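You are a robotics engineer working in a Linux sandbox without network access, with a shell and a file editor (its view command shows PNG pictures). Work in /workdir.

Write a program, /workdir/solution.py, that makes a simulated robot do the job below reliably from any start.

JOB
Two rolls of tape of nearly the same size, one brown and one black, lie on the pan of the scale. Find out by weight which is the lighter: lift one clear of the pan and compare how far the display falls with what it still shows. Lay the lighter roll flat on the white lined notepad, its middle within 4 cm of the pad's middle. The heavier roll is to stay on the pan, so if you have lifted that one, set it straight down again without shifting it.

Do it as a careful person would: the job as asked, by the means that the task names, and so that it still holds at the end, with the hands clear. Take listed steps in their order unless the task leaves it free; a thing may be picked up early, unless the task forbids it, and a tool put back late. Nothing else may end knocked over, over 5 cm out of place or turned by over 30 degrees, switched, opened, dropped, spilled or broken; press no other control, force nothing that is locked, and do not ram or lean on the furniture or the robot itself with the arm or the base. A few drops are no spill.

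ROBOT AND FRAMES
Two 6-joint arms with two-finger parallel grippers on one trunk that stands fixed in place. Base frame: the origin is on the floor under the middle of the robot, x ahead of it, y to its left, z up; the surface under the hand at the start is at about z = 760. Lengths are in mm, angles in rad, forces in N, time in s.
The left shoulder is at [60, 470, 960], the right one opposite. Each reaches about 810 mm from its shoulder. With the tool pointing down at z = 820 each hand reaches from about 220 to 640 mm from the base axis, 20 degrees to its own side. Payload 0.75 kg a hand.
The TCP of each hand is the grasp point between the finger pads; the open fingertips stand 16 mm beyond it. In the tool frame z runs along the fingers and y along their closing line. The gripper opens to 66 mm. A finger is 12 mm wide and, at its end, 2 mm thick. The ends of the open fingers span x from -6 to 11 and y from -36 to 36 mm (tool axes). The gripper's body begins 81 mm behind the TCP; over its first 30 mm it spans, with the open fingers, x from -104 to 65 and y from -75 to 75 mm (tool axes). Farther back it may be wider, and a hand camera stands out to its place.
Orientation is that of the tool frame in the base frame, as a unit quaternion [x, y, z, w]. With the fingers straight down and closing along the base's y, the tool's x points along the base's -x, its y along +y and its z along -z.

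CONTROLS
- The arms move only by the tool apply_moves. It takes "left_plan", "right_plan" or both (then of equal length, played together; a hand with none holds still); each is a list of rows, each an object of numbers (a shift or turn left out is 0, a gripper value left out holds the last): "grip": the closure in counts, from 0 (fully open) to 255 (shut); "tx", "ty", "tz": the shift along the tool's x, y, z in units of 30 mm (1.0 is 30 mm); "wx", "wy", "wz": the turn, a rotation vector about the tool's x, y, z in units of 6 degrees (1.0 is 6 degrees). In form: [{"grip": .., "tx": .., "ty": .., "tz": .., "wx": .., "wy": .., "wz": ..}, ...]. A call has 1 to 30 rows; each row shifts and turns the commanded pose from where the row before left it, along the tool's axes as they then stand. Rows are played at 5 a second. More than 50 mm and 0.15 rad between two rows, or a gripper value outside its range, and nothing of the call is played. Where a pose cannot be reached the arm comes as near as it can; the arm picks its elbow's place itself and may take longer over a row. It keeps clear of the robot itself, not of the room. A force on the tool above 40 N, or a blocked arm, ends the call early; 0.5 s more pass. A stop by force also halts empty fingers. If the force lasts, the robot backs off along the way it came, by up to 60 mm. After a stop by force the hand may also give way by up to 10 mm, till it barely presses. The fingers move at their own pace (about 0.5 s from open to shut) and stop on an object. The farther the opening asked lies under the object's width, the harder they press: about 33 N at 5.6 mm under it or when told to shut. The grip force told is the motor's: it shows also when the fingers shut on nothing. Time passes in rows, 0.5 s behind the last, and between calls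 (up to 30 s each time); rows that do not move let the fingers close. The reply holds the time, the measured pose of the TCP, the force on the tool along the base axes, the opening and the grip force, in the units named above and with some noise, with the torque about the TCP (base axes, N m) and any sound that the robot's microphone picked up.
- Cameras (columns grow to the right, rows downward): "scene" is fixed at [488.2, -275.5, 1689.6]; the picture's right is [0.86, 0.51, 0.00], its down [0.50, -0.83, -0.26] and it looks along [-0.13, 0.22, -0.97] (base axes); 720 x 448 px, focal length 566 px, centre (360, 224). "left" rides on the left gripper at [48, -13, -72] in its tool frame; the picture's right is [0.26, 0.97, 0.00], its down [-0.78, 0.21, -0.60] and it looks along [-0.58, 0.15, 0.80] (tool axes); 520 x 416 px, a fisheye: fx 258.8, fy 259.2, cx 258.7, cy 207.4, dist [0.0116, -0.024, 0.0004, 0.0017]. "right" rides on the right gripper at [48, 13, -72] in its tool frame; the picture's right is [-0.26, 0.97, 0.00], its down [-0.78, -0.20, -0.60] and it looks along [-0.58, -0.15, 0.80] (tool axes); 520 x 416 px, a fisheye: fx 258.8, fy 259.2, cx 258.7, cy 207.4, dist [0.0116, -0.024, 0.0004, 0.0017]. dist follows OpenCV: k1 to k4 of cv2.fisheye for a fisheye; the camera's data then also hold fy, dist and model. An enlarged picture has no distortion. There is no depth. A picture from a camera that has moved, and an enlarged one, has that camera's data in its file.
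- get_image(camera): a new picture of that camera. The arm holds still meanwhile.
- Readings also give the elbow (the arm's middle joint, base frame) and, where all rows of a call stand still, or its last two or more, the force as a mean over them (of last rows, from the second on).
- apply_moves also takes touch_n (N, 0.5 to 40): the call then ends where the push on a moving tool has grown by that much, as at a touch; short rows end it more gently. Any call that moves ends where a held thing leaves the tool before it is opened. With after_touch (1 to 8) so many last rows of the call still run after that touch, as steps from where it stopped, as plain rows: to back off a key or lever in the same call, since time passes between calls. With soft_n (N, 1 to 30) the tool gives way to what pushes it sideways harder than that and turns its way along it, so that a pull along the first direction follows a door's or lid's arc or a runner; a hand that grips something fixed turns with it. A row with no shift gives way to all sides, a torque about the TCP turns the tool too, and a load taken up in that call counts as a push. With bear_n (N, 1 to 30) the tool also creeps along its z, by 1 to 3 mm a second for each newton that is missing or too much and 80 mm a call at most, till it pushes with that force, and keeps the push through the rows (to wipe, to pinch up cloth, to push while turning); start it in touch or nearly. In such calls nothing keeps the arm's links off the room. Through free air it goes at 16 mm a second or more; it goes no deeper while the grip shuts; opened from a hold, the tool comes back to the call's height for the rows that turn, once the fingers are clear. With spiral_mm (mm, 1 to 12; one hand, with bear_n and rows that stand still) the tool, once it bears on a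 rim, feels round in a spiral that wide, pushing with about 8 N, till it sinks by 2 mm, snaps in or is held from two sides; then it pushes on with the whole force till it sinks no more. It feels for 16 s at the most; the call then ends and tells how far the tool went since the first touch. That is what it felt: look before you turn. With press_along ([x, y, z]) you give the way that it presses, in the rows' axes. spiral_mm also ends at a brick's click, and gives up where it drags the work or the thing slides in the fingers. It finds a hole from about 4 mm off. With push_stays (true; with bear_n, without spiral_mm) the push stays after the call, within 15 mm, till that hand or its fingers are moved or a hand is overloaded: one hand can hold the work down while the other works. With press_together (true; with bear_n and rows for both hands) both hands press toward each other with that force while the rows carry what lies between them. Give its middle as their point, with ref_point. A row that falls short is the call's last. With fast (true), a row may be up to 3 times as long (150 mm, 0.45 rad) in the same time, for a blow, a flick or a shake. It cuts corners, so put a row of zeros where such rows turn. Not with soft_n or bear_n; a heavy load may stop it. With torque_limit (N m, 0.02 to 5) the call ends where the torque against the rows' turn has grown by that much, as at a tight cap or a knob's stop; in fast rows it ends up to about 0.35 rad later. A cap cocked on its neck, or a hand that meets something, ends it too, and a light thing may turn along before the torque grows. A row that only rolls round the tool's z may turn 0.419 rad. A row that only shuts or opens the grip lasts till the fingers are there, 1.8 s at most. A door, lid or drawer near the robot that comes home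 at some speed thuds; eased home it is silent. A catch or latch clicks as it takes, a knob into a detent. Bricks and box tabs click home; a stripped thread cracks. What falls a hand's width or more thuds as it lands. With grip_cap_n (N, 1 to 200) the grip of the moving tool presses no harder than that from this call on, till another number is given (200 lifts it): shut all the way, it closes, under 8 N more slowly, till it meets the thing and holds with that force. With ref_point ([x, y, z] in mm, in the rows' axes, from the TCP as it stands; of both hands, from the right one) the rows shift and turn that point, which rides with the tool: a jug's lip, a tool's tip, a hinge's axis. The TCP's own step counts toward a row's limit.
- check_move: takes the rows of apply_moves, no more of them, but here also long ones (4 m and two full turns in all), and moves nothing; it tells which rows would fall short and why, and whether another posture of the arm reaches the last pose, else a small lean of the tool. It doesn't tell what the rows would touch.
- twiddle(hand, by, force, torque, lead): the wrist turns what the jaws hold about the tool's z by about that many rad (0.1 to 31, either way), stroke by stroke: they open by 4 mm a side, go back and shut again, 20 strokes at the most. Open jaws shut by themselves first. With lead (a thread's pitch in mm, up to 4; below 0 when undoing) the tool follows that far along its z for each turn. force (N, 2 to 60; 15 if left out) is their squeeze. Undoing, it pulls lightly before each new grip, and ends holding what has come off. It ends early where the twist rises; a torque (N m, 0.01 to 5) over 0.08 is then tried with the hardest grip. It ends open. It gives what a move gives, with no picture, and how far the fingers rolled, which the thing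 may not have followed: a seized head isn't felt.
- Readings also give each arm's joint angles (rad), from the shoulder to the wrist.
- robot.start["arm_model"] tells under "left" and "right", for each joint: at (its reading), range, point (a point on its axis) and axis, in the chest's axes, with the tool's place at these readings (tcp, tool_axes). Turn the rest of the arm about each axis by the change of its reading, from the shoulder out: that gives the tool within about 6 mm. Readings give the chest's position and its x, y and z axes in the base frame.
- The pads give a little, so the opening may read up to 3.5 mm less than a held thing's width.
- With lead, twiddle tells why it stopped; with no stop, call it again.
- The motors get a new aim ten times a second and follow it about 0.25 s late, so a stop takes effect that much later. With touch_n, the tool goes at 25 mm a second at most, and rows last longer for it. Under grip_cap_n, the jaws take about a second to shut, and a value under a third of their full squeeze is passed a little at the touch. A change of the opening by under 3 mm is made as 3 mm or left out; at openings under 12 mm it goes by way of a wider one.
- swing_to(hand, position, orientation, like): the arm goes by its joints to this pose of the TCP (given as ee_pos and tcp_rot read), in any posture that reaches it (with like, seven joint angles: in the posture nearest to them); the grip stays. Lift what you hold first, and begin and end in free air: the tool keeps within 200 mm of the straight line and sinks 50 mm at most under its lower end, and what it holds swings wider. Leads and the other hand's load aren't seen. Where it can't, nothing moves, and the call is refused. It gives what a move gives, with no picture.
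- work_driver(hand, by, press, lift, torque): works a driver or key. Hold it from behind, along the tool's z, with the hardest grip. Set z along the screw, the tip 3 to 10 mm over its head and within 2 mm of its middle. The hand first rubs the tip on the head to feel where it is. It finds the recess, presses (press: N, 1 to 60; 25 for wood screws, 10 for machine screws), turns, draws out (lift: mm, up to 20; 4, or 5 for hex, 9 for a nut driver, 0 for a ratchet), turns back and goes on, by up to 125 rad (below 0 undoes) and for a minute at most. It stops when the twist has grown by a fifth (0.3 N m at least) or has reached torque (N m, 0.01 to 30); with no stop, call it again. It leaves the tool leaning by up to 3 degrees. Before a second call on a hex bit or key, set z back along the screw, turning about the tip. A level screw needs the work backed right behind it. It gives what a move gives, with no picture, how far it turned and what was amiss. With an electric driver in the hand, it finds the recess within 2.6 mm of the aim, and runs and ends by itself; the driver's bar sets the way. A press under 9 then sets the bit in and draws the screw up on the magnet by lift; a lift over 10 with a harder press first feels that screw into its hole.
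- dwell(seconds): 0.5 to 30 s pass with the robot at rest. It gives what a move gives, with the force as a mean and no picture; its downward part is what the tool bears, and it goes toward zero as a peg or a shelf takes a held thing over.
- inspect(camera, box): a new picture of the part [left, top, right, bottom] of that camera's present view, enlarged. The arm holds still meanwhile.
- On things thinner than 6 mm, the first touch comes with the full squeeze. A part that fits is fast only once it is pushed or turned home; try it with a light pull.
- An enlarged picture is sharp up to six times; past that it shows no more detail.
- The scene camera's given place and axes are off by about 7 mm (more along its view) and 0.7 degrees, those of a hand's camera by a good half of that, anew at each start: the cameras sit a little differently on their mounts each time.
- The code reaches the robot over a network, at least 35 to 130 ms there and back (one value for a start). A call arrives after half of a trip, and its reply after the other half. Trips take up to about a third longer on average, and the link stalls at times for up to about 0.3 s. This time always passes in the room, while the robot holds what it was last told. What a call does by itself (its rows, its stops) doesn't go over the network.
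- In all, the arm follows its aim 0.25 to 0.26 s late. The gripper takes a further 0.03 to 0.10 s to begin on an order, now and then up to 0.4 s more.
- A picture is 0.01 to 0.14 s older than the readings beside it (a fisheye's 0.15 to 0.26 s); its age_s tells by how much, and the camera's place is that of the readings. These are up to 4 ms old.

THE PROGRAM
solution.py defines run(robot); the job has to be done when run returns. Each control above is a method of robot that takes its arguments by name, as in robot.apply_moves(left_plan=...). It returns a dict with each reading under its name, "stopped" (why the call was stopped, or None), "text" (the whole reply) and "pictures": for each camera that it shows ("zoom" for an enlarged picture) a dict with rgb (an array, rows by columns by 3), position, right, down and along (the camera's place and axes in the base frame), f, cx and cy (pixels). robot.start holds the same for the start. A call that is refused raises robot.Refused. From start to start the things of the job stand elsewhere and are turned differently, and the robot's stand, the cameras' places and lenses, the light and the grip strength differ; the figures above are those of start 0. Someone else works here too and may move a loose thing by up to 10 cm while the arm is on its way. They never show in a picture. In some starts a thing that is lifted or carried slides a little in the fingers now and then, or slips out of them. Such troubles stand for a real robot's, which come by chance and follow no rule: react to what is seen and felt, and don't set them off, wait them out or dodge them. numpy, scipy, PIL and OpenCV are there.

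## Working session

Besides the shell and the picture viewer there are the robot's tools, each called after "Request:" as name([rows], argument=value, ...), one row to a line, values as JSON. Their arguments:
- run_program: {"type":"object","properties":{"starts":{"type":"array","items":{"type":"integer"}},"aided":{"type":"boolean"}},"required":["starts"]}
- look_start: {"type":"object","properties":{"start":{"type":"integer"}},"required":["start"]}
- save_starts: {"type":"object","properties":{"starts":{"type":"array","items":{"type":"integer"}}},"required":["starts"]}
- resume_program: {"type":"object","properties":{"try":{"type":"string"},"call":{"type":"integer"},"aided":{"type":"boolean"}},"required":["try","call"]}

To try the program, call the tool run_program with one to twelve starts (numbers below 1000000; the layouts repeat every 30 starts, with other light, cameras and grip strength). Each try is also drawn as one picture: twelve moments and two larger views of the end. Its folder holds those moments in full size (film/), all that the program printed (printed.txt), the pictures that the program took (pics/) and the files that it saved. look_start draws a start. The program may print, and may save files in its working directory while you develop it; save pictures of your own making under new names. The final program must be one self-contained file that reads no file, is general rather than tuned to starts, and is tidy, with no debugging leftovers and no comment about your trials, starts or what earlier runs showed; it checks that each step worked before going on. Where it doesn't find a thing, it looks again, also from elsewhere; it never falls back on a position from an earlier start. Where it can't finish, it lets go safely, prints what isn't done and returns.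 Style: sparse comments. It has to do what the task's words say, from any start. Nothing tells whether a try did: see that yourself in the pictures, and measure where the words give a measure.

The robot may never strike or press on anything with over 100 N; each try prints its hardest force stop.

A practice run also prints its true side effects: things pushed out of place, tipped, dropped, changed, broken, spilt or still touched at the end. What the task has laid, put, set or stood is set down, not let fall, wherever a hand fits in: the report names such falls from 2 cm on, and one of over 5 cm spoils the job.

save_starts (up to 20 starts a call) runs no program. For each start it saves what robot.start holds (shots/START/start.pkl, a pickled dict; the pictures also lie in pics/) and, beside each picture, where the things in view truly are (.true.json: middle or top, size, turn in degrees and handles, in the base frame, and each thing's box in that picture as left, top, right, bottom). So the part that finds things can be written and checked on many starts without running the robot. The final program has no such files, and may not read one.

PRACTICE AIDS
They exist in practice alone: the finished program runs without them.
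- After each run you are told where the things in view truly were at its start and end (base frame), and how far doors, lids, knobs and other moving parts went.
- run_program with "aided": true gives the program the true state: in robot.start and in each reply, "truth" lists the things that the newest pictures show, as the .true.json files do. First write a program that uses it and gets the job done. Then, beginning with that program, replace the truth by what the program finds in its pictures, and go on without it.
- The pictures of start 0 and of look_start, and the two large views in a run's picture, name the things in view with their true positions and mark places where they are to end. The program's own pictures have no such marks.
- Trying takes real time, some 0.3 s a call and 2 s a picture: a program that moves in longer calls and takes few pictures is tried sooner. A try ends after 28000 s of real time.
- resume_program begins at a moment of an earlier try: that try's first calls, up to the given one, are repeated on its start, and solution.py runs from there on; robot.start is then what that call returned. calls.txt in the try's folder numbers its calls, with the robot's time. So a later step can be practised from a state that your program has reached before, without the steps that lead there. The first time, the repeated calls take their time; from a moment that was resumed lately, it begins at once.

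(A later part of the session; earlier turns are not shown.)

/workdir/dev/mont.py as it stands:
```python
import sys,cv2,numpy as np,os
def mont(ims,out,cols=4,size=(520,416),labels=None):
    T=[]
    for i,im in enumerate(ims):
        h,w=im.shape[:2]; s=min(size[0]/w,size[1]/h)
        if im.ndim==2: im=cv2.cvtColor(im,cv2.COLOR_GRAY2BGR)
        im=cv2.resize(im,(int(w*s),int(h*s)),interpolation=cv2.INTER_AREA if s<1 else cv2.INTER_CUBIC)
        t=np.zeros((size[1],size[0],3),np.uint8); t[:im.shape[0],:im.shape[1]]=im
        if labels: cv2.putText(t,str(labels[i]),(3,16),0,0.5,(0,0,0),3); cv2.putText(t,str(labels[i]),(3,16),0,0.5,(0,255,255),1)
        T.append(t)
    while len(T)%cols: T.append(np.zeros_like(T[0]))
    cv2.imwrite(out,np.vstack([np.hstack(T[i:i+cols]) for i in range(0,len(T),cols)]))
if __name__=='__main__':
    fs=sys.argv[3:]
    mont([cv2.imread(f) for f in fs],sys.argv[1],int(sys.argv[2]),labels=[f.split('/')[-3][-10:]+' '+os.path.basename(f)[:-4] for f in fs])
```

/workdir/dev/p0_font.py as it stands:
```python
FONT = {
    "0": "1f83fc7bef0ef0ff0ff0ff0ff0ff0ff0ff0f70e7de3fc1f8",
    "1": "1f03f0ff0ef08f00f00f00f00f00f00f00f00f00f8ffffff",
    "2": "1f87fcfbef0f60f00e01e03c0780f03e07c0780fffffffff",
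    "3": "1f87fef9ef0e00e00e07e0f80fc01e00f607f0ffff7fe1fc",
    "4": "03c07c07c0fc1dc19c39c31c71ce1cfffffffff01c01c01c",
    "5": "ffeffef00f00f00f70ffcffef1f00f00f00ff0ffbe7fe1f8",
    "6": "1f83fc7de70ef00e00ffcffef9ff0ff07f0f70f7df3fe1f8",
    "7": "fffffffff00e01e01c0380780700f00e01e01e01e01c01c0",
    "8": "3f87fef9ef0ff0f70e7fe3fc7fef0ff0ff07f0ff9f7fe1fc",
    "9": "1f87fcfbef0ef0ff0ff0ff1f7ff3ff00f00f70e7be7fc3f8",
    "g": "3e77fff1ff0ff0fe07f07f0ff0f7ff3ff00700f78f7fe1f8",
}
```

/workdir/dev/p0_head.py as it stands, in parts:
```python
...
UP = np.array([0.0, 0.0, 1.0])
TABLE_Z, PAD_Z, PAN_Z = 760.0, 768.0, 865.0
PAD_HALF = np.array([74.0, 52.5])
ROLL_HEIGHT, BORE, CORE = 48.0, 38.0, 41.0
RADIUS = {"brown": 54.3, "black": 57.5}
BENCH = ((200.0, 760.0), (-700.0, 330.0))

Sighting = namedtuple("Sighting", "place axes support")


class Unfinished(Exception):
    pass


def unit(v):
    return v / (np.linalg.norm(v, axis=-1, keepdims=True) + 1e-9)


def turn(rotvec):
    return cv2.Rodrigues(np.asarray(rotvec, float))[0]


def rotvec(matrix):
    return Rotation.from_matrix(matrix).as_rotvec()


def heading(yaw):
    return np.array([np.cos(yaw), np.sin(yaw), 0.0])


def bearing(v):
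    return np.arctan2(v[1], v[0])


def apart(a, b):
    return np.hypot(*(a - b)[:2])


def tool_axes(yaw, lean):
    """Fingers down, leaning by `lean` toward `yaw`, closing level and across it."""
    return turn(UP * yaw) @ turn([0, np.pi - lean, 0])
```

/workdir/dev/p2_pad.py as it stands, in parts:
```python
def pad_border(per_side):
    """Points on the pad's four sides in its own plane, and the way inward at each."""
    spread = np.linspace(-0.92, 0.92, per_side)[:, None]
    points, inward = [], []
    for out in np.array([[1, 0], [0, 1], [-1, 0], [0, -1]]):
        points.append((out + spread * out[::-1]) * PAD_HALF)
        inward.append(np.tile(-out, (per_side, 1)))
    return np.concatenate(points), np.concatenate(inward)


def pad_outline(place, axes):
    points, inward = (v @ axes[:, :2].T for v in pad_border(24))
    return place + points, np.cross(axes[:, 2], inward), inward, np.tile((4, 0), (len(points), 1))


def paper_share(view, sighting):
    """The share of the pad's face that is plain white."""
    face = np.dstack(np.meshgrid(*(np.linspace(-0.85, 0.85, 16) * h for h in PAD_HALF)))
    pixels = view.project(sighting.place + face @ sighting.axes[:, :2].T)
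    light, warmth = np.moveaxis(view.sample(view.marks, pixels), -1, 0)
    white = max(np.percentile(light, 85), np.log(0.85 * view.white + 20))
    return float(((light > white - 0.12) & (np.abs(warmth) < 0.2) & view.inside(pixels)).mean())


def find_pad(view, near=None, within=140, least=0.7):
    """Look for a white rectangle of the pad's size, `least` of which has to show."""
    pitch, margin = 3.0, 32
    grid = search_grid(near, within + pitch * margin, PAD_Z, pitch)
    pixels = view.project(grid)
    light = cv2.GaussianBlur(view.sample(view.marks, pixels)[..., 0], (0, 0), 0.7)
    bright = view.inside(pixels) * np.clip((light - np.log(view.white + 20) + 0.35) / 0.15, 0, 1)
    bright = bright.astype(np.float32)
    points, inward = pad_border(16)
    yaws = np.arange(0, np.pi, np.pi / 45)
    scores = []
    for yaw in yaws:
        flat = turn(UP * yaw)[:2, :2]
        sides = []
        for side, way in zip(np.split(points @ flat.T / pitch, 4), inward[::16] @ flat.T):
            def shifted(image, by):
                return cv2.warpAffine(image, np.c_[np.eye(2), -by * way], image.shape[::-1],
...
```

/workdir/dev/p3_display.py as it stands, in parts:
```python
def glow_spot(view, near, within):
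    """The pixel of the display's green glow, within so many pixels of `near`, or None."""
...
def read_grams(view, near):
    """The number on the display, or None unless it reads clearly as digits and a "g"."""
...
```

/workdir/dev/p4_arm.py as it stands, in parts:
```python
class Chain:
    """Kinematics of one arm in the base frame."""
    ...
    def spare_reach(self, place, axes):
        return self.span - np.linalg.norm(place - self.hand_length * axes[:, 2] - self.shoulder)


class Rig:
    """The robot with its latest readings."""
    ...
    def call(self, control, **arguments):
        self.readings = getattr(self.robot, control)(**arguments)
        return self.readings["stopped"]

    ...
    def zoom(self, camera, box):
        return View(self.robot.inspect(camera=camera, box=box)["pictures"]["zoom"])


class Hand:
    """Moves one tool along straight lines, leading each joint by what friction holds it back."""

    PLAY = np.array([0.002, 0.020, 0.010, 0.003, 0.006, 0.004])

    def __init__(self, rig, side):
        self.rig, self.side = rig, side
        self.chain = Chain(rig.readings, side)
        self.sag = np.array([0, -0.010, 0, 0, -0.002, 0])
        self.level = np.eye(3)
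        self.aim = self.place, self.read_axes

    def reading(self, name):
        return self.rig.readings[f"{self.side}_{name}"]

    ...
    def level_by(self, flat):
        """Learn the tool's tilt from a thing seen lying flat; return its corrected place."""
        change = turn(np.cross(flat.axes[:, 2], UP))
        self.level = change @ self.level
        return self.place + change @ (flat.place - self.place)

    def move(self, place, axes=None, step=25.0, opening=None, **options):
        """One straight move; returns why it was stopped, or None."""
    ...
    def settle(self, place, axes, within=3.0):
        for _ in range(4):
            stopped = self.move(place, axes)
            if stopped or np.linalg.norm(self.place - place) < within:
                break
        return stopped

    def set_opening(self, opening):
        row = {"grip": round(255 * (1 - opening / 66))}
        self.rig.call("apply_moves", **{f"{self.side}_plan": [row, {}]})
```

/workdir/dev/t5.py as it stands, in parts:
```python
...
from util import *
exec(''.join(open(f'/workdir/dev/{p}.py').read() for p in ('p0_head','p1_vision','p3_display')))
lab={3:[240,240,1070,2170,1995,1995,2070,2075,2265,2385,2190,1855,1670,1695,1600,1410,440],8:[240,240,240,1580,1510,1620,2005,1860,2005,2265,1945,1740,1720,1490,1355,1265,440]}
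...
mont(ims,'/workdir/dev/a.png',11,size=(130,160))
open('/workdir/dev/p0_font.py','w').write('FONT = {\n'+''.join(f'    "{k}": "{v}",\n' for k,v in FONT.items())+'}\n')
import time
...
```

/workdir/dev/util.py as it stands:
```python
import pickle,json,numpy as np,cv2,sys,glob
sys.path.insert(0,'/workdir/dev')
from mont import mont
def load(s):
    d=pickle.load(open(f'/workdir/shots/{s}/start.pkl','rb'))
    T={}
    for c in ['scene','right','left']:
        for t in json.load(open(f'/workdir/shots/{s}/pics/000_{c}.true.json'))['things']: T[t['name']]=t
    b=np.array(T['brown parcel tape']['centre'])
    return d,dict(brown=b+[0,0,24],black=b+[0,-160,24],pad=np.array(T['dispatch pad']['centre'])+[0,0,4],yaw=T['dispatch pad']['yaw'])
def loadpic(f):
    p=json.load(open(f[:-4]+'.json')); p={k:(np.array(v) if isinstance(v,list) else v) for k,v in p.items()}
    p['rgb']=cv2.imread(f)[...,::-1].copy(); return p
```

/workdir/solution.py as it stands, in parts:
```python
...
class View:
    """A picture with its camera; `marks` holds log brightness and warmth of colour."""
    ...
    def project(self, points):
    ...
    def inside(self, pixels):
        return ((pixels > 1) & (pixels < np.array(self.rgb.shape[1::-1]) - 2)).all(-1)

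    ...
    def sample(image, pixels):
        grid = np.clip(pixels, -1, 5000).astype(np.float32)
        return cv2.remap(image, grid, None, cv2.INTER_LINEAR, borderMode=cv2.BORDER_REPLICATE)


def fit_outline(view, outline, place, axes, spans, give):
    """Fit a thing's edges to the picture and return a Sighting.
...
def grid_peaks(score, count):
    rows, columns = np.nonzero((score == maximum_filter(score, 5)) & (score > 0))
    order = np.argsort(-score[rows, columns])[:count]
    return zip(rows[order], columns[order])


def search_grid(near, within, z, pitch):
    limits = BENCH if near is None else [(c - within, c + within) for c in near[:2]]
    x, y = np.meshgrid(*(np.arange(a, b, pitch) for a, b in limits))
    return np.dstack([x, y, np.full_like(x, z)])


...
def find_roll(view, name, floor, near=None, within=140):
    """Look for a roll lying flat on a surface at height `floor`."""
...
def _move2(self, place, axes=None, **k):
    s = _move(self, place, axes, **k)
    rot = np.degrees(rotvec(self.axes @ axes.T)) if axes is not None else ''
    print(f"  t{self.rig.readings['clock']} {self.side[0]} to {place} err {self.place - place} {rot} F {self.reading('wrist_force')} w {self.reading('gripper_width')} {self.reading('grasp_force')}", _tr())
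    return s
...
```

```bash
cd /workdir; cat > dev/p5_plan.py <<'EOF'
class Grip(namedtuple("Grip", "name side lean")):
    """A hold on a roll's wall, at its left (side 1) or right (side -1)."""

    def pose(self, roll, yaw):
        axes = tool_axes(yaw, self.lean)
        wall = roll + self.side * axes[:, 1] * (BORE + RADIUS[self.name]) / 2
        return wall - GRIP_DEPTH * UP, axes


def hand_points():
    """Points that span the fingers, the camera, the gripper's body and the wrist."""
    blocks = [((-6, 11), (-32, 32), (-20, 16)), ((-15, 20), (-50, 50), (-80, -45)),
              ((30, 65), (-35, 35), (-80, -62)), ((-104, 65), (-75, 75), (-111, -81)),
              ((-60, 60), (-60, 60), (-240, -140))]
    return np.concatenate([np.stack(np.meshgrid(*(np.linspace(*span, 6) for span in block)), -1)
                           .reshape(-1, 3) for block in blocks])


class Room:
    """What a hand has to keep clear of: the scale, the robot's plate and the other roll."""

    HAND = hand_points()

    def __init__(self, scale, roll):
        self.boxes = np.concatenate([SCALE_BOXES + (*scale[:2], 0), [BASE_PLATE]])
        self.roll = roll

    def clearance(self, place, axes):
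        points = (place + self.HAND @ axes.T)[:, None]
        outside = np.maximum(self.boxes[:, 0] - points, points - self.boxes[:, 1])
        to_boxes = np.linalg.norm(np.maximum(outside, 0), axis=2) + np.minimum(outside.max(2), 0)
        offset = points[:, 0] - self.roll
        beside = np.linalg.norm(offset[:, :2], axis=1) - max(RADIUS.values())
        to_roll = np.hypot(np.maximum(beside, 0), np.maximum(offset[:, 2], 0))
        return min(to_boxes.min(), to_roll.min())

    def best_yaw(self, chain, grip, roll):
        """The spare room in mm (under 0: out of reach or touching) and the yaw that gives it."""
        outward = bearing(roll - chain.shoulder)
        options = []
        for aside in np.radians(np.arange(-70, 71, 10)):
            place, axes = grip.pose(roll, outward + aside)
            room = min(self.clearance(place + rise * UP, axes) for rise in (0, 50, 100))
            reach = chain.spare_reach(place + 40 * UP, axes) - 8
            options.append((min(room, 1.5 * reach, 40) - 6 * abs(aside), outward + aside))
        return max(options)

    def best_grip(self, chain, name, roll, goal):
        """The grip that suits both ends of a carry, with its spare room at the worse one."""
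        options = []
        for side in (1, -1):
            for lean in np.radians(np.arange(18, 44, 5)):
                grip = Grip(name, side, lean)
                spare = min(self.best_yaw(chain, grip, end)[0] for end in (roll, goal))
                options.append((spare - 12 * abs(lean - 0.45), grip))
        return max(options)
EOF
cat > dev/t6.py <<'EOF'
import sys,time; sys.path.insert(0,'/workdir/dev')
from util import *
exec(open('/workdir/dev/p0_head.py').read())
GRIP_DEPTH=16
SCALE_BOXES = np.array([[(-100, -165, 0), (185, 165, PAN_Z)], [(-145, -165, 0), (-100, 165, 850)], [(-190, -165, 0), (-145, 165, 825)],
         [(130, -25, 0), (185, 25, 1070)], [(125, -90, 1060), (190, 90, 1190)]])
BASE_PLATE=((-200,-700,0),(185,700,840))
exec(''.join(open(f'/workdir/dev/{p}.py').read() for p in ('p1_vision','p4_arm','p5_plan')))
for s in range(30):
    d,T=load(s); M=T['brown']-[0,80,0]; c=Chain(d,'right'); goal=T['pad']+48*UP
    out=f'{s:2d}'
    for n,o in (('brown','black'),('black','brown')):
        t=time.time(); room=Room(M,T[o]); sp,g=room.best_grip(c,n,T[n],goal); t=time.time()-t
        out+=f' | {n} {sp:5.1f} side {g.side:2d} lean {np.degrees(g.lean):.0f}'
        for e in (T[n],goal):
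            m,y=room.best_yaw(c,g,e); p,a=g.pose(e,y)
            out+=f' [as {np.degrees(y-bearing(e-c.shoulder)):3.0f} cl {room.clearance(p,a):3.0f} re {c.spare_reach(p,a):3.0f}]'
    print(out,round(t,2))
EOF
python3 dev/t6.py
```

```text
 0 | brown  12.4 side  1 lean 23 [as   0 cl  13 re 117] [as -30 cl  45 re  75] | black  12.4 side  1 lean 23 [as   0 cl  13 re 172] [as -30 cl  46 re  74] 0.66
 1 | brown  12.4 side  1 lean 23 [as   0 cl  13 re 163] [as   0 cl  77 re 118] | black  12.4 side  1 lean 23 [as   0 cl  13 re 183] [as   0 cl  76 re 118] 0.67
 2 | brown  12.4 side  1 lean 23 [as   0 cl  13 re 207] [as   0 cl 102 re 106] | black  12.4 side  1 lean 23 [as   0 cl  13 re 230] [as   0 cl 101 re 106] 0.66
 3 | brown  12.4 side  1 lean 23 [as   0 cl  13 re 135] [as  40 cl  22 re  63] | black  12.4 side  1 lean 23 [as   0 cl  13 re 227] [as  40 cl  22 re  64] 0.65
 4 | brown  12.4 side  1 lean 23 [as   0 cl  13 re 168] [as -20 cl  42 re 109] | black  12.4 side  1 lean 23 [as   0 cl  13 re 222] [as -20 cl  41 re 108] 0.65
 5 | brown  12.4 side  1 lean 23 [as   0 cl  13 re 165] [as -50 cl  47 re  78] | black  12.4 side  1 lean 23 [as   0 cl  13 re 221] [as -50 cl  47 re  77] 0.65
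 6 | brown  12.4 side  1 lean 23 [as   0 cl  13 re 109] [as -40 cl  43 re  83] | black  12.4 side  1 lean 23 [as   0 cl  13 re 168] [as -40 cl  43 re  81] 0.66
 7 | brown  12.4 side  1 lean 23 [as   0 cl  13 re  58] [as -20 cl  49 re  45] | black  12.4 side  1 lean 23 [as   0 cl  13 re 117] [as -20 cl  50 re  44] 0.67
 8 | brown  12.4 side  1 lean 23 [as   0 cl  13 re 207] [as -60 cl  43 re  82] | black  12.4 side  1 lean 23 [as   0 cl  13 re 267] [as -60 cl  43 re  81] 0.65
 9 | brown  12.4 side  1 lean 23 [as   0 cl  13 re 166] [as -40 cl  40 re 106] | black  12.4 side  1 lean 23 [as   0 cl  13 re 221] [as -40 cl  40 re 105] 0.65
10 | brown  12.4 side  1 lean 23 [as   0 cl  13 re 199] [as   0 cl  63 re 135] | black  12.4 side  1 lean 23 [as   0 cl  13 re 230] [as   0 cl  65 re 135] 0.67
11 | brown  12.4 side  1 lean 23 [as   0 cl  13 re 128] [as -40 cl  33 re  32] | black  12.4 side  1 lean 23 [as   0 cl  13 re 202] [as -40 cl  32 re  31] 0.66
12 | brown  12.4 side  1 lean 23 [as   0 cl  13 re 208] [as -50 cl  51 re 161] | black  12.4 side  1 lean 23 [as   0 cl  13 re 231] [as -50 cl  50 re 159] 0.66
13 | brown  12.4 side  1 lean 23 [as   0 cl  13 re 114] [as  40 cl  21 re  34] | black  12.4 side  1 lean 23 [as   0 cl  13 re 212] [as  40 cl  21 re  35] 0.7
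14 | brown  12.4 side  1 lean 23 [as   0 cl  13 re 133] [as  30 cl  30 re 106] | black  12.4 side  1 lean 23 [as   0 cl  13 re 205] [as  30 cl  30 re 107] 0.67
15 | brown  12.4 side  1 lean 23 [as   0 cl  13 re 174] [as  40 cl  24 re 118] | black  12.4 side  1 lean 23 [as   0 cl  13 re 251] [as  40 cl  24 re 119] 0.68
16 | brown  12.4 side  1 lean 23 [as   0 cl  13 re 160] [as  40 cl  23 re  97] | black  12.4 side  1 lean 23 [as   0 cl  13 re 242] [as  40 cl  23 re  98] 0.67
17 | brown  12.4 side  1 lean 23 [as   0 cl  13 re  75] [as  10 cl  27 re  31] | black  12.4 side  1 lean 23 [as   0 cl  13 re 150] [as  10 cl  28 re  32] 0.67
18 | brown  12.4 side  1 lean 23 [as   0 cl  13 re 141] [as  40 cl  22 re  71] | black  12.4 side  1 lean 23 [as   0 cl  13 re 231] [as  40 cl  22 re  72] 0.66
19 | brown  12.4 side  1 lean 23 [as   0 cl  13 re 122] [as -30 cl  39 re  39] | black  12.4 side  1 lean 23 [as   0 cl  13 re 199] [as -30 cl  40 re  38] 0.68
20 | brown  12.4 side  1 lean 23 [as   0 cl  13 re 221] [as  50 cl  45 re 232] | black  12.4 side  1 lean 23 [as   0 cl  13 re 226] [as  50 cl  43 re 233] 0.67
21 | brown  12.4 side  1 lean 23 [as   0 cl  13 re 107] [as -50 cl  23 re  27] | black  12.4 side  1 lean 23 [as   0 cl  13 re 190] [as -50 cl  23 re  26] 0.67
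22 | brown  12.2 side  1 lean 28 [as   0 cl  13 re  93] [as  20 cl  18 re  24] | black  12.2 side  1 lean 28 [as   0 cl  13 re 185] [as  20 cl  20 re  24] 0.68
23 | brown  10.1 side  1 lean 38 [as   0 cl  13 re  97] [as   0 cl  19 re  29] | black  10.1 side  1 lean 38 [as   0 cl  13 re 181] [as   0 cl  19 re  29] 0.69
24 | brown  10.3 side -1 lean 23 [as -20 cl  13 re 185] [as  30 cl  44 re  79] | black  12.4 side -1 lean 23 [as   0 cl  13 re 250] [as  30 cl  44 re  78] 0.68
25 | brown  12.4 side  1 lean 23 [as   0 cl  13 re 198] [as  20 cl  47 re  85] | black  12.4 side  1 lean 23 [as   0 cl  13 re 230] [as  20 cl  46 re  86] 0.67
26 | brown  12.4 side  1 lean 23 [as   0 cl  13 re 200] [as -10 cl  46 re 149] | black  12.4 side  1 lean 23 [as   0 cl  13 re 230] [as -10 cl  47 re 148] 0.65
27 | brown  10.2 side  1 lean 33 [as   0 cl  13 re 102] [as   0 cl  14 re  18] | black  10.1 side  1 lean 38 [as   0 cl  13 re 213] [as   0 cl  13 re  32] 0.64
28 | brown  11.8 side  1 lean 18 [as   0 cl  13 re 136] [as -10 cl  15 re  72] | black  11.4 side  1 lean 18 [as   0 cl  13 re 221] [as -10 cl  14 re  71] 0.64
29 | brown  12.4 side  1 lean 23 [as   0 cl  13 re 257] [as  50 cl  51 re 170] | black  12.4 side  1 lean 23 [as   0 cl  13 re 276] [as  50 cl  50 re 171] 0.64
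```

View /workdir/runs/006_start3/film/05_20s.png

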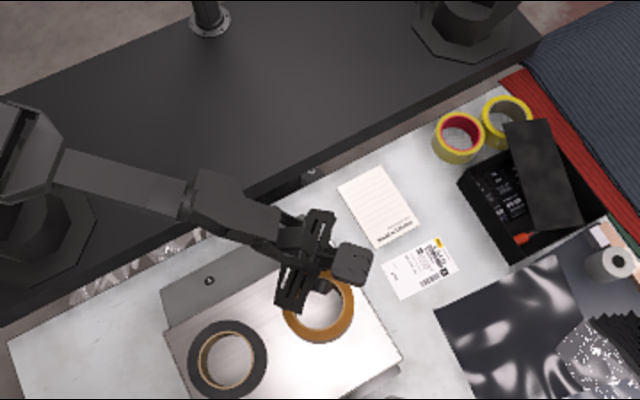

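```bash
cd /workdir; python3 - <<'EOF'
p='/workdir/dev/p5_plan.py'; s=open(p).read()
s=s.replace('''    blocks = [((-6, 11), (-32, 32), (-20, 16)), ((-15, 20), (-50, 50), (-80, -45)),
              ((30, 65), (-35, 35), (-80, -62)), ((-104, 65), (-75, 75), (-111, -81)),
              ((-60, 60), (-60, 60), (-240, -140))]''','''    blocks = [((-6, 11), (-34, 34), (-40, -12)), ((-15, 20), (-50, 50), (-80, -45)),
              ((25, 65), (-35, 35), (-111, -66)), ((-35, 35), (-75, 75), (-111, -81)),
              ((-104, 0), (-45, 45), (-140, -81)), ((-50, 50), (-50, 50), (-240, -120))]''')
open(p,'w').write(s)
EOF
python3 dev/t6.py; ls runs/004_start0/pics | grep -v json | tr '\n' ' '
```

```text
 0 | brown  37.3 side  1 lean 23 [as   0 cl  39 re 117] [as -20 cl  45 re  89] | black  36.3 side  1 lean 18 [as  20 cl  40 re 169] [as -10 cl  41 re  85] 0.76
 1 | brown  38.4 side  1 lean 18 [as   0 cl  40 re 146] [as   0 cl 102 re 101] | black  38.4 side -1 lean 18 [as   0 cl  40 re 166] [as   0 cl  84 re 101] 0.74
 2 | brown  38.4 side  1 lean 18 [as   0 cl  40 re 190] [as   0 cl 128 re  89] | black  38.4 side -1 lean 18 [as   0 cl  40 re 213] [as   0 cl  71 re  89] 0.74
 3 | brown  23.8 side  1 lean 18 [as   0 cl  40 re 118] [as  30 cl  29 re  50] | black  23.2 side  1 lean 18 [as  10 cl  40 re 218] [as  30 cl  28 re  51] 0.75
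 4 | brown  38.4 side  1 lean 18 [as   0 cl  40 re 151] [as   0 cl  57 re 116] | black  36.3 side  1 lean 18 [as  20 cl  40 re 219] [as   0 cl  58 re 116] 0.74
 5 | brown  35.9 side  1 lean 18 [as   0 cl  40 re 147] [as -20 cl  40 re 109] | black  35.2 side  1 lean 23 [as  20 cl  39 re 234] [as -40 cl  43 re  93] 0.76
 6 | brown  38.4 side  1 lean 18 [as   0 cl  40 re  92] [as   0 cl  43 re 119] | black  36.3 side  1 lean 18 [as  20 cl  40 re 165] [as   0 cl  41 re 119] 0.79
 7 | brown  38.2 side  1 lean 23 [as   0 cl  39 re  58] [as   0 cl  47 re  68] | black  36.3 side  1 lean 18 [as  20 cl  40 re 114] [as   0 cl  51 re  51] 0.76
 8 | brown  33.1 side  1 lean 23 [as   0 cl  39 re 207] [as -60 cl  43 re  82] | black  33.1 side  1 lean 23 [as  20 cl  39 re 281] [as -60 cl  43 re  81] 0.77
 9 | brown  37.3 side  1 lean 23 [as   0 cl  39 re 166] [as -20 cl  41 re 135] | black  36.3 side  1 lean 18 [as  20 cl  40 re 218] [as -10 cl  42 re 132] 0.75
10 | brown  38.4 side  1 lean 18 [as   0 cl  40 re 182] [as   0 cl  91 re 119] | black  36.3 side -1 lean 18 [as   0 cl  40 re 213] [as  20 cl  41 re  97] 0.75
11 | brown  37.1 side  1 lean 18 [as   0 cl  40 re 111] [as -10 cl  40 re  58] | black  36.3 side  1 lean 18 [as  10 cl  40 re 193] [as  20 cl  41 re  82] 0.74
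12 | brown  35.2 side  1 lean 23 [as   0 cl  39 re 208] [as -40 cl  42 re 177] | black  34.2 side  1 lean 23 [as  30 cl  38 re 246] [as -40 cl  41 re 175] 0.78
13 | brown  21.2 side  1 lean 23 [as   0 cl  39 re 114] [as  30 cl  25 re  36] | black  20.4 side  1 lean 23 [as   0 cl  39 re 212] [as  30 cl  24 re  37] 0.77
14 | brown  35.2 side  1 lean 18 [as   0 cl  40 re 116] [as  30 cl  40 re  91] | black  34.8 side  1 lean 18 [as  20 cl  40 re 202] [as  30 cl  40 re  92] 0.73
15 | brown  31.0 side -1 lean 18 [as -70 cl  40 re 159] [as  40 cl  39 re  41] | black  33.7 side -1 lean 18 [as -10 cl  40 re 242] [as  40 cl  40 re  40] 0.74
16 | brown  28.1 side -1 lean 18 [as -70 cl  39 re 145] [as  30 cl  36 re  33] | black  26.7 side -1 lean 18 [as -10 cl  40 re 233] [as  30 cl  36 re  32] 0.75
17 | brown  37.0 side  1 lean 28 [as   0 cl  37 re  92] [as   0 cl  49 re  39] | black  35.9 side  1 lean 28 [as  10 cl  37 re 175] [as   0 cl  50 re  39] 0.75
18 | brown  23.7 side  1 lean 18 [as   0 cl  40 re 124] [as  30 cl  28 re  58] | black  23.1 side  1 lean 18 [as  10 cl  40 re 221] [as  30 cl  28 re  59] 0.77
19 | brown  37.3 side  1 lean 18 [as   0 cl  40 re 105] [as -10 cl  41 re  49] | black  37.3 side  1 lean 18 [as  10 cl  40 re 190] [as   0 cl  39 re  59] 0.77
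20 | brown  34.3 side  1 lean 28 [as   0 cl  37 re 239] [as  50 cl  44 re 241] | black  38.4 side -1 lean 18 [as   0 cl  40 re 208] [as   0 cl  73 re 206] 0.76
21 | brown  24.8 side  1 lean 18 [as   0 cl  40 re  90] [as   0 cl  26 re  78] | black  24.7 side  1 lean 18 [as  10 cl  40 re 180] [as   0 cl  26 re  78] 0.75
22 | brown  29.6 side  1 lean 33 [as   0 cl  36 re 110] [as  10 cl  32 re  35] | black  30.0 side  1 lean 33 [as   0 cl  36 re 202] [as  10 cl  33 re  35] 0.77
23 | brown  26.9 side  1 lean 43 [as   0 cl  33 re 112] [as -10 cl  41 re  29] | black  26.6 side  1 lean 38 [as   0 cl  35 re 181] [as   0 cl  34 re  29] 0.74
24 | brown  31.0 side -1 lean 18 [as -70 cl  40 re 158] [as  20 cl  41 re  78] | black  36.3 side -1 lean 18 [as -10 cl  40 re 241] [as  20 cl  41 re  78] 0.75
25 | brown  38.4 side  1 lean 18 [as   0 cl  40 re 180] [as   0 cl  55 re  56] | black  38.4 side -1 lean 18 [as   0 cl  40 re 213] [as   0 cl 132 re  56] 0.76
26 | brown  38.4 side  1 lean 18 [as   0 cl  40 re 182] [as   0 cl  62 re 143] | black  35.2 side  1 lean 18 [as  30 cl  40 re 231] [as   0 cl  63 re 143] 0.8
27 | brown  28.0 side  1 lean 38 [as   0 cl  35 re 118] [as   0 cl  31 re  32] | black  27.5 side  1 lean 38 [as   0 cl  35 re 213] [as   0 cl  30 re  32] 0.75
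28 | brown  20.9 side  1 lean 18 [as   0 cl  40 re 136] [as  10 cl  24 re  89] | black  22.2 side  1 lean 18 [as  10 cl  40 re 229] [as  10 cl  25 re  89] 0.75
29 | brown  34.3 side  1 lean 28 [as   0 cl  37 re 274] [as  50 cl  51 re 179] | black  38.4 side -1 lean 18 [as   0 cl  40 re 259] [as   0 cl  92 re 144] 0.78
000_left.png 000_right.png 000_scene.png 006_left.png 007_zoom.png 009_right.png 013_right.png 014_left.png 015_scene.png 017_right.png 019_right.png 020_zoom.png 023_right.png 024_left.png 025_zoom.png 026_zoom.png 028_zoom.png 030_zoom.png 031_right.png 034_zoom.png 036_zoom.png 037_right.png 
```

```bash
cd /workdir; python3 - <<'EOF'
p='/workdir/dev/p5_plan.py'; s=open(p).read()
s=s.replace("np.arange(-70, 71, 10)","np.arange(-50, 51, 10)")
s=s.replace("min(room, 1.5 * reach, 40) - 6 * abs(aside)","min(room, 1.5 * reach, 33) - 12 * aside ** 2")
s=s.replace('''                spare = min(self.best_yaw(chain, grip, end)[0] for end in (roll, goal))
                options.append((spare - 12 * abs(lean - 0.45), grip))
        return max(options)''','''                worse, better = sorted(self.best_yaw(chain, grip, end)[0] for end in (roll, goal))
                options.append((worse + 0.3 * better - 12 * abs(lean - 0.4), grip))
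        return max(options)[1]''')
s=s.replace('"""The grip that suits both ends of a carry, with its spare room at the worse one."""','"""The grip that best suits both ends of a carry."""')
open(p,'w').write(s)

p='/workdir/dev/p0_head.py'; s=open(p).read()
s=s.replace('''BENCH = ((200.0, 760.0), (-700.0, 330.0))
''','''BENCH = ((200.0, 760.0), (-700.0, 330.0))
GRIP_DEPTH, GRIP_OPENING = 16.0, 50.0
TRIES = 5

# Corners of the scale's pan, sloping front, pole and display, from the middle of the rolls.
SCALE_BOXES = np.array([[(-100, -165, 0), (185, 165, PAN_Z)],
                        [(-145, -165, 0), (-100, 165, 850)],
                        [(-190, -165, 0), (-145, 165, 825)],
                        [(130, -25, 0), (185, 25, 1070)],
                        [(125, -90, 1060), (190, 90, 1190)]])
DISPLAY = np.array([135.0, 0.0, 1125.0])
BASE_PLATE = ((-200, -700, 0), (185, 700, 840))

# The display's characters, 12 by 16 bits each.
@FONT@
''')
open(p,'w').write(s)

p='/workdir/dev/p2_pad.py'
open(p,'w').write('''def pad_border(per_side):
    """Points on the pad's four sides in its own plane, and the way inward at each."""
    spread = np.linspace(-0.92, 0.92, per_side)[:, None]
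    points, inward = [], []
    for out in np.array([[1, 0], [0, 1], [-1, 0], [0, -1]]):
        points.append((out + spread * out[::-1]) * PAD_HALF)
        inward.append(np.tile(-out, (per_side, 1)))
    return np.concatenate(points), np.concatenate(inward)


def in_sight(view, points, roll):
    """Which of the points are not hidden by a roll at that place."""
    if roll is None:
        return np.ones(points.shape[:-1], bool)
    gaps = []
    for z in roll[2] - np.linspace(0, ROLL_HEIGHT, 4):
        passing = points + (view.position - points) * (z - points[..., 2:]) / (view.position[2] - PAD_Z)
        gaps.append(np.linalg.norm((passing - roll)[..., :2], axis=-1))
    return np.min(gaps, axis=0) > max(RADIUS.values()) + 2


def pad_outline(view, roll):
    def outline(place, axes):
        points, inward = (v @ axes[:, :2].T for v in pad_border(24))
        expected = np.outer(in_sight(view, place + points, roll), (4, 0))
        return place + points, np.cross(axes[:, 2], inward), inward, expected

    return outline


def pad_verdict(view, sighting, roll):
    """How well the pad's edges and its plain white face show, as far as the roll lets them."""
    place, flat = sighting.place, sighting.axes[:, :2].T
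    free = in_sight(view, place + pad_border(24)[0] @ flat, roll).mean()
    face = np.dstack(np.meshgrid(*(np.linspace(-0.88, 0.88, 16) * h for h in PAD_HALF)))
    face = place + face @ flat
    pixels = view.project(face[in_sight(view, face, roll)][None])
    if free < 0.35 or pixels.size < 20:
        return 0.0
    light, warmth = np.moveaxis(view.sample(view.marks, pixels), -1, 0)
    white = max(np.percentile(light, 85), np.log(0.85 * view.white + 20))
    shade = 0.12 if free == 1 else 0.25
    paper = ((light > white - shade) & (np.abs(warmth) < 0.2) & view.inside(pixels)).mean()
    return min(sighting.support / free, paper)


def find_pad(view, near=None, within=140, roll=None):
    """Look for a white rectangle of the pad's size; `roll` may hide a part of it."""
    pitch, margin = 3.0, 32
    grid = search_grid(near, within + pitch * margin, PAD_Z, pitch)
    pixels = view.project(grid)
    light = cv2.GaussianBlur(view.sample(view.marks, pixels)[..., 0], (0, 0), 0.7)
    bright = view.inside(pixels) * np.clip((light - np.log(view.white + 20) + 0.35) / 0.15, 0, 1)
    bright, hidden = bright.astype(np.float32), ~in_sight(view, grid, roll)
    points, inward = pad_border(16)
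    yaws = np.arange(0, np.pi, np.pi / 45)

    def shifted(image, by):
        return cv2.warpAffine(image, np.c_[np.eye(2), -by], image.shape[::-1],
                              borderMode=cv2.BORDER_REPLICATE)

    def side_score(side, way):
        edge = np.clip((shifted(light, way) - shifted(light, -way)) / 0.04, 0, 1) * shifted(bright, way)
        edge[hidden] = 0.5
        kernel = np.zeros((2 * margin + 1,) * 2, np.float32)
        np.add.at(kernel, tuple(np.round(side[:, ::-1] + margin).astype(int).T), 1 / 16)
        return np.sqrt(np.abs(cv2.filter2D(edge, -1, kernel, borderType=cv2.BORDER_CONSTANT)) + 0.05)

    flats = [turn(UP * yaw)[:2, :2].T for yaw in yaws]
    scores = np.array([sum(map(side_score, np.split(points @ flat / pitch, 4), 1.3 * inward[::16] @ flat))
                       for flat in flats])
    give = (20, 0.06) if view.fisheye else (8, 0.012)
    fits = [fit_outline(view, pad_outline(view, roll), grid[k],
                        turn(UP * yaws[scores[:, k[0], k[1]].argmax()]), (10, 7, 5, 3, 3), give)
            for k in grid_peaks(scores.max(0), 8)]
    fits = [f._replace(support=pad_verdict(view, f, roll)) for f in fits
            if near is None or apart(f.place, near) < within]
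    return max((f for f in fits if f.support > 0.75), key=lambda f: f.support, default=None)


''')
EOF
cat > dev/p6_job.py <<'EOF'
class Job:
    def __init__(self, robot):
        self.rig = Rig(robot)
        self.right, self.left = Hand(self.rig, "right"), Hand(self.rig, "left")
        self.rolls, self.pad, self.scale = {}, None, None
        self.bias = np.zeros(3)
        self.hold = None
        self.display_box = None

    # Looking

    def scene(self):
        view = self.rig.view("scene")
        view.position = view.position + self.bias
        return view

    def free_hands(self):
        return [hand for hand in (self.left, self.right) if not self.hold or hand is not self.hold.hand]

    def views(self, near):
        """Pictures from one place after another, each with the hand that took it, if any."""
        yield self.scene(), None
        for hand in self.free_hands():
            hand.park()
        yield self.scene(), None
        spots = [np.array([450.0, y, 0]) for y in (-300, 0, -520, 200)]
        for spot in spots if near is None else [near] + spots:
            for hand in sorted(self.free_hands(), key=lambda hand: apart(hand.chain.shoulder, spot)):
                if apart(hand.chain.shoulder, spot) < 720:
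                    hand.look_at(spot)
                    yield hand.view(), hand
                    hand.park()

    def search(self, what, finder, near=None):
        for view, hand in self.views(near):
            found = finder(view)
            if found:
                return found._replace(place=hand.level_by(found)) if hand else found
        raise Unfinished(f"the {what} was not found")

    def search_roll(self, name):
        def finder(view):
            fits = [find_roll(view, name, floor) for floor in (PAN_Z, PAD_Z)]
            return max(filter(None, fits), key=lambda f: f.support, default=None)

        self.rolls[name] = self.search(f"{name} roll", finder, self.rolls.get(name)).place

    def search_pad(self, roll=None):
        near = self.pad
        self.pad = self.search("notepad", lambda view: find_pad(view, near, 160, roll), near).place

    def survey(self):
        for name in RADIUS:
            self.search_roll(name)
        self.scale = np.mean(list(self.rolls.values()), axis=0) * (1, 1, 0)
        self.search_pad()

    # Weighing

    def watch_display(self, attempt):
        display = self.scale + DISPLAY
        place = np.array([270, max(display[1] + 340, 40), 1220]) + attempt * np.array([-15, 35, 30])
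        self.left.travel(place, tool_axes(bearing(display - place) - 0.2, np.radians(40)))
        view = self.left.view()
        spot = glow_spot(view, display, 110)
        spot = view.project(display) if spot is None else spot
        self.display_box = [int(c) for c in (*(spot - 43), *(spot + 43))]

    def grams(self):
        """What the display shows once it is steady."""
        for attempt in range(4):
            if attempt or not self.display_box:
                self.watch_display(attempt)
            last = None
            for _ in range(4):
                self.rig.call("dwell", seconds=0.5)
                shown = read_grams(self.rig.zoom("left", self.display_box), self.scale + DISPLAY)
                if shown is not None and shown == last:
                    return shown
                last = shown
        raise Unfinished("the display could not be read")

    def weigh(self):
        """Lift a roll and return the name of the lighter one; the heavier is set down again."""
        name, other = sorted(RADIUS, key=lambda name: apart(self.rolls[name], self.pad))
        for _ in range(TRIES):
            total = self.grams()
            if not self.pick(self.right, name):
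                continue
            rest = self.grams()
            self.right.move(self.right.place + 10 * UP, step=8)
            clear = self.grams() == rest and self.holding()
            fall = total - rest
            if clear and 0.25 * total < fall < 0.75 * total and fall != rest:
                print(f"The {name} roll weighs {fall} g and the {other} roll {rest} g.")
                if fall < rest:
                    return name
                self.put_back()
                return other
            self.put_back()
        raise Unfinished("the rolls could not be weighed")

    # Handling

    def room(self, name):
        return Room(self.scale, next(place for other, place in self.rolls.items() if other != name))

    def holding(self):
        return self.hold is not None and 12 < self.hold.hand.reading("gripper_width") < 30

    def approach(self, hand, name):
        """Bring the open fingers over the roll's wall; return the grip and its yaw, or None."""
        room, planned = self.room(name), self.rolls[name]
        grip = room.best_grip(hand.chain, name, planned, self.pad + ROLL_HEIGHT * UP)
        yaw = room.best_yaw(hand.chain, grip, planned)[1]
        for rise, back in ((120, 50), (55, 0), (55, 0), (55, 0)):
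            place, axes = grip.pose(self.rolls[name], yaw)
            if back:
                hand.travel(place + rise * UP - back * heading(yaw), axes, GRIP_OPENING)
            else:
                hand.settle(place + rise * UP, axes)
            seen = find_roll(hand.view(), name, self.rolls[name][2] - ROLL_HEIGHT, self.rolls[name])
            if not seen:
                hand.travel(hand.place + 60 * UP - 60 * heading(yaw), axes)
                self.search_roll(name)
                return None
            last, self.rolls[name] = self.rolls[name], hand.level_by(seen)
            if apart(self.rolls[name], planned) > 45:
                return None
            if not back and np.linalg.norm(self.rolls[name] - last) < 4:
                return grip, yaw
        return None

    def pick(self, hand, name):
        """Take the roll by its wall and lift it clear; False if that failed."""
        plan = self.approach(hand, name)
        if not plan:
            return False
        grip, yaw = plan
        place, axes = grip.pose(self.rolls[name], yaw)
        if hand.move(place, axes, touch_n=12) and hand.place[2] > place[2] + 42:
            hand.move(place, axes, touch_n=15)
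        if np.linalg.norm(hand.place - place) > 12:
            hand.move(hand.place + 60 * UP)
            return False
        hand.set_opening(0)
        self.hold = Hold(hand, grip, hand.place, axes)
        if self.holding():
            hand.move(self.hold.place + 30 * UP, axes, step=8)
        if not self.holding():
            self.let_go()
        return self.holding()

    def let_go(self):
        hand, self.hold = self.hold.hand, None
        hand.set_opening(GRIP_OPENING)
        hand.move(hand.place + 75 * UP)

    def set_down(self, place, axes):
        """Lower the held roll till it bears, with the tool at about `place`, and let go."""
        hand = self.hold.hand
        for rise in range(20, -25, -4):
            if not self.holding():
                break
            stopped = hand.move(place + rise * UP, axes, step=12)
            if stopped or (rise < 20 and hand.place[2] > place[2] + rise + 5):
                break
        self.let_go()

    def put_back(self):
        self.set_down(self.hold.place, self.hold.axes)

    def carry(self):
        hand, grip = self.hold.hand, self.hold.grip
        goal = self.pad * (1, 1, 0) + (PAD_Z + ROLL_HEIGHT) * UP
        place, axes = grip.pose(goal, self.room(grip.name).best_yaw(hand.chain, grip, goal)[1])
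        above = np.array([*place[:2], max(hand.place[2], place[2] + 30)])
        above -= max(0, 12 - hand.chain.spare_reach(above, axes)) * heading(bearing(above - hand.chain.shoulder))
        hand.move(above, axes, step=16)
        self.rolls[grip.name] = goal
        self.set_down(place, axes)

    def deliver(self, name):
        for _ in range(TRIES):
            self.left.park()
            if not self.hold and not self.pick(self.right, name):
                continue
            self.search_pad()
            self.carry()
            self.right.park()
            self.search_roll(name)
            self.search_pad(self.rolls[name])
            miss = apart(self.rolls[name], self.pad)
            print(f"The {name} roll lies {miss:.0f} mm from the notepad's middle.")
            if miss < 25:
                return
        raise Unfinished(f"the {name} roll is not in the middle of the notepad")


def run(robot):
    job = Job(robot)
    try:
        job.survey()
        job.deliver(job.weigh())
    except (Unfinished, robot.Refused) as trouble:
        print(f"Not done: {trouble}.")
        if job.hold:
            job.put_back()
EOF
python3 - <<'EOF'
p='/workdir/dev/p0_head.py'; s=open(p).read()
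s=s.replace('''Sighting = namedtuple("Sighting", "place axes support")
''','''Sighting = namedtuple("Sighting", "place axes support")
Hold = namedtuple("Hold", "hand grip place axes")
''')
open(p,'w').write(s)
p='/workdir/dev/p4_arm.py'; s=open(p).read()
s=s.replace('''    def set_opening(self''','''    def travel(self, place, axes, opening=None):
        """Go to a pose by way of a height that clears the rolls on the pan."""
        if apart(place, self.place) > 60:
            if self.place[2] < self.SAFE_Z - 20:
                back = min(0, self.chain.spare_reach(self.place + 200 * UP, self.axes) - 15)
                outward = heading(bearing(self.place - self.chain.shoulder))
                self.move(np.append(self.place[:2], self.SAFE_Z) + back * outward)
            if place[2] < self.SAFE_Z - 20:
                self.move(np.append(place[:2], self.SAFE_Z), axes, step=35)
        self.move(place, axes, step=35, opening=opening)

    def park(self):
        place = self.chain.shoulder + (220, 90 * np.sign(self.chain.shoulder[1]), 110)
        if np.linalg.norm(self.place - place) > 20:
            self.travel(place, tool_axes(0, 0.2))

    def look_at(self, spot):
        yaw = bearing(spot - self.chain.shoulder)
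        self.travel(np.append(spot[:2], 1040) - 180 * heading(yaw), tool_axes(yaw, 0.15))

    def set_opening(self''')
s=s.replace('''0.006, 0.004])
''','''0.006, 0.004])
    SAFE_Z = 1000.0
''')
open(p,'w').write(s+'\n')
EOF
cat > dev/build.py <<'EOF'
import sys,re
d='/workdir/dev/'
parts=['p0_head','p1_vision','p2_pad','p3_display','p4_arm','p5_plan','p6_job']
def source(extra=()):
    s='\n\n\n'.join(open(d+p+'.py').read().strip('\n') for p in parts+list(extra))+'\n'
    return s.replace('@FONT@',open(d+'p0_font.py').read().strip('\n'))
if __name__=='__main__':
    open('/workdir/solution.py','w').write(source(sys.argv[1:]))
    compile(source(sys.argv[1:]),'s','exec')
EOF
cat > dev/dbg.py <<'EOF'
np.set_printoptions(precision=1, suppress=True, linewidth=200)
TRUTH = {}
_log = open('log.txt', 'w')
def log(*a): print(*a, file=_log, flush=True)
def _truth(r):
    for t in r.get('truth') or []:
        o = TRUTH.get(t['name'])
        if o and t['name'] != 'brown parcel tape' and 'centre' in t and np.linalg.norm(np.subtract(o['centre'], t['centre'])) > 8: log('  MOVED', t['name'], o['centre'], t['centre'])
        TRUTH[t['name']] = t
def _tr():
    return ' '.join(f"{n[:3]}{[int(c) for c in TRUTH[n]['centre']]}{TRUTH[n].get('tilt')}" for n in ('brown parcel tape', 'duct tape', 'dispatch pad') if n in TRUTH)
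_call = Rig.call
def _call2(self, control, **a):
    s = _call(self, control, **a); _truth(self.readings)
    t = [l for l in self.readings['text'].split('\n') if any(k in l.lower() for k in ('sound', 'heard', 'short', 'thud', 'micro'))]
    if s or t: log('  !!', s, t)
    return s
Rig.call = _call2
_move = Hand.move
def _move2(self, place, axes=None, **k):
    s = _move(self, place, axes, **k)
    rot = np.degrees(rotvec(self.axes @ axes.T)) if axes is not None else ''
    log(f"  t{self.rig.readings['clock']} {self.side[0]} to {place} err {self.place - place} {rot} F {self.reading('wrist_force')} w {self.reading('gripper_width')} {self.reading('grasp_force')}", _tr())
    return s
Hand.move = _move2
def _wrap(name):
    f = globals()[name]
    def g(view, *a, **k):
        r = f(view, *a, **k)
        log(f"  {name} {'hand' if view.fisheye else 'fixed'}", a[0] if a and isinstance(a[0], str) else '', (r.place, round(r.support, 2), np.degrees(np.cross(UP, r.axes[:, 2]))[:2]) if isinstance(r, Sighting) else r)
        return r
    globals()[name] = g
for _n in ('find_roll', 'find_pad', 'read_grams'): _wrap(_n)
def _trace(name):
    f = getattr(Job, name)
    def g(self, *a, **k):
        log(name, [x for x in a if isinstance(x, (str, int))], _tr()); r = f(self, *a, **k)
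        if r is not None: log(name, '->', r)
        return r
    setattr(Job, name, g)
for _n in list(vars(Job)):
    if _n not in ('__init__', 'scene', 'free_hands', 'views', 'search', 'room', 'holding') and callable(getattr(Job, _n)) and not _n.startswith('_'): _trace(_n)
EOF
python3 dev/build.py dbg; cat > dev/t7.py <<'EOF'
import sys,time,os; sys.path.insert(0,'/workdir/dev')
from util import *
import build; exec(build.source())
for s in range(40):
    d,T=load(s); v=View(d['pictures']['scene']); t=time.time(); f=find_pad(v)
    print(s,None if f is None else ((f.place-T['pad']).round().tolist(),round(f.support,2)),end=' | ')
EOF
python3 dev/t7.py
```

```text
0 ([-6.0, -1.0, 3.0], np.float64(0.95)) | 1 ([10.0, 15.0, -5.0], np.float64(0.95)) | 2 ([5.0, -0.0, -1.0], np.float64(0.95)) | 3 ([-18.0, -10.0, -1.0], np.float64(0.95)) | 4 ([5.0, -2.0, -2.0], np.float64(0.8)) | 5 ([2.0, 5.0, 5.0], np.float64(0.96)) | 6 ([-12.0, 19.0, -7.0], np.float64(0.95)) | 7 ([-1.0, -4.0, 4.0], np.float64(0.96)) | 8 ([-2.0, -6.0, -10.0], np.float64(0.95)) | 9 ([6.0, 8.0, 5.0], np.float64(0.95)) | 10 ([-13.0, 1.0, 4.0], np.float64(0.96)) | 11 ([13.0, -3.0, -2.0], np.float64(0.96)) | 12 ([-6.0, -0.0, -6.0], np.float64(0.95)) | 13 ([-5.0, 3.0, -7.0], np.float64(0.96)) | 14 ([3.0, 8.0, -7.0], np.float64(0.95)) | 15 ([-13.0, 3.0, 7.0], np.float64(0.96)) | 16 ([4.0, -6.0, -6.0], np.float64(0.95)) | 17 ([-0.0, -2.0, -4.0], np.float64(0.95)) | 18 ([6.0, -7.0, -5.0], np.float64(0.98)) | 19 ([-3.0, -2.0, -7.0], np.float64(0.95)) | 20 ([11.0, -9.0, -4.0], np.float64(0.96)) | 21 ([-0.0, -1.0, 3.0], np.float64(0.96)) | 22 ([2.0, 3.0, -2.0], np.float64(0.96)) | 23 ([-22.0, 17.0, 5.0], np.float64(0.95)) | 24 ([8.0, 8.0, -1.0], np.float64(0.96)) | 25 ([1.0, -14.0, -1.0], np.float64(0.98)) | 26 ([7.0, 12.0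, 2.0], np.float64(0.91)) | 27 ([13.0, 5.0, 2.0], np.float64(0.95)) | 28 ([-7.0, 7.0, -0.0], np.float64(0.96)) | 29 ([-13.0, -2.0, -5.0], np.float64(0.99)) | 30 ([2.0, -5.0, -3.0], np.float64(0.95)) | 31 ([2.0, -11.0, 1.0], np.float64(0.91)) | 32 ([15.0, -11.0, -7.0], np.float64(0.96)) | 33 ([2.0, 21.0, -1.0], np.float64(0.98)) | 34 None | 35 ([-9.0, -8.0, -4.0], np.float64(0.96)) | 36 ([-5.0, -7.0, 0.0], np.float64(0.96)) | 37 ([3.0, -3.0, 3.0], np.float64(0.95)) | 38 ([-8.0, -1.0, -3.0], np.float64(0.92)) | 39 ([-3.0, -2.0, 6.0], np.float64(1.0)) | 
```

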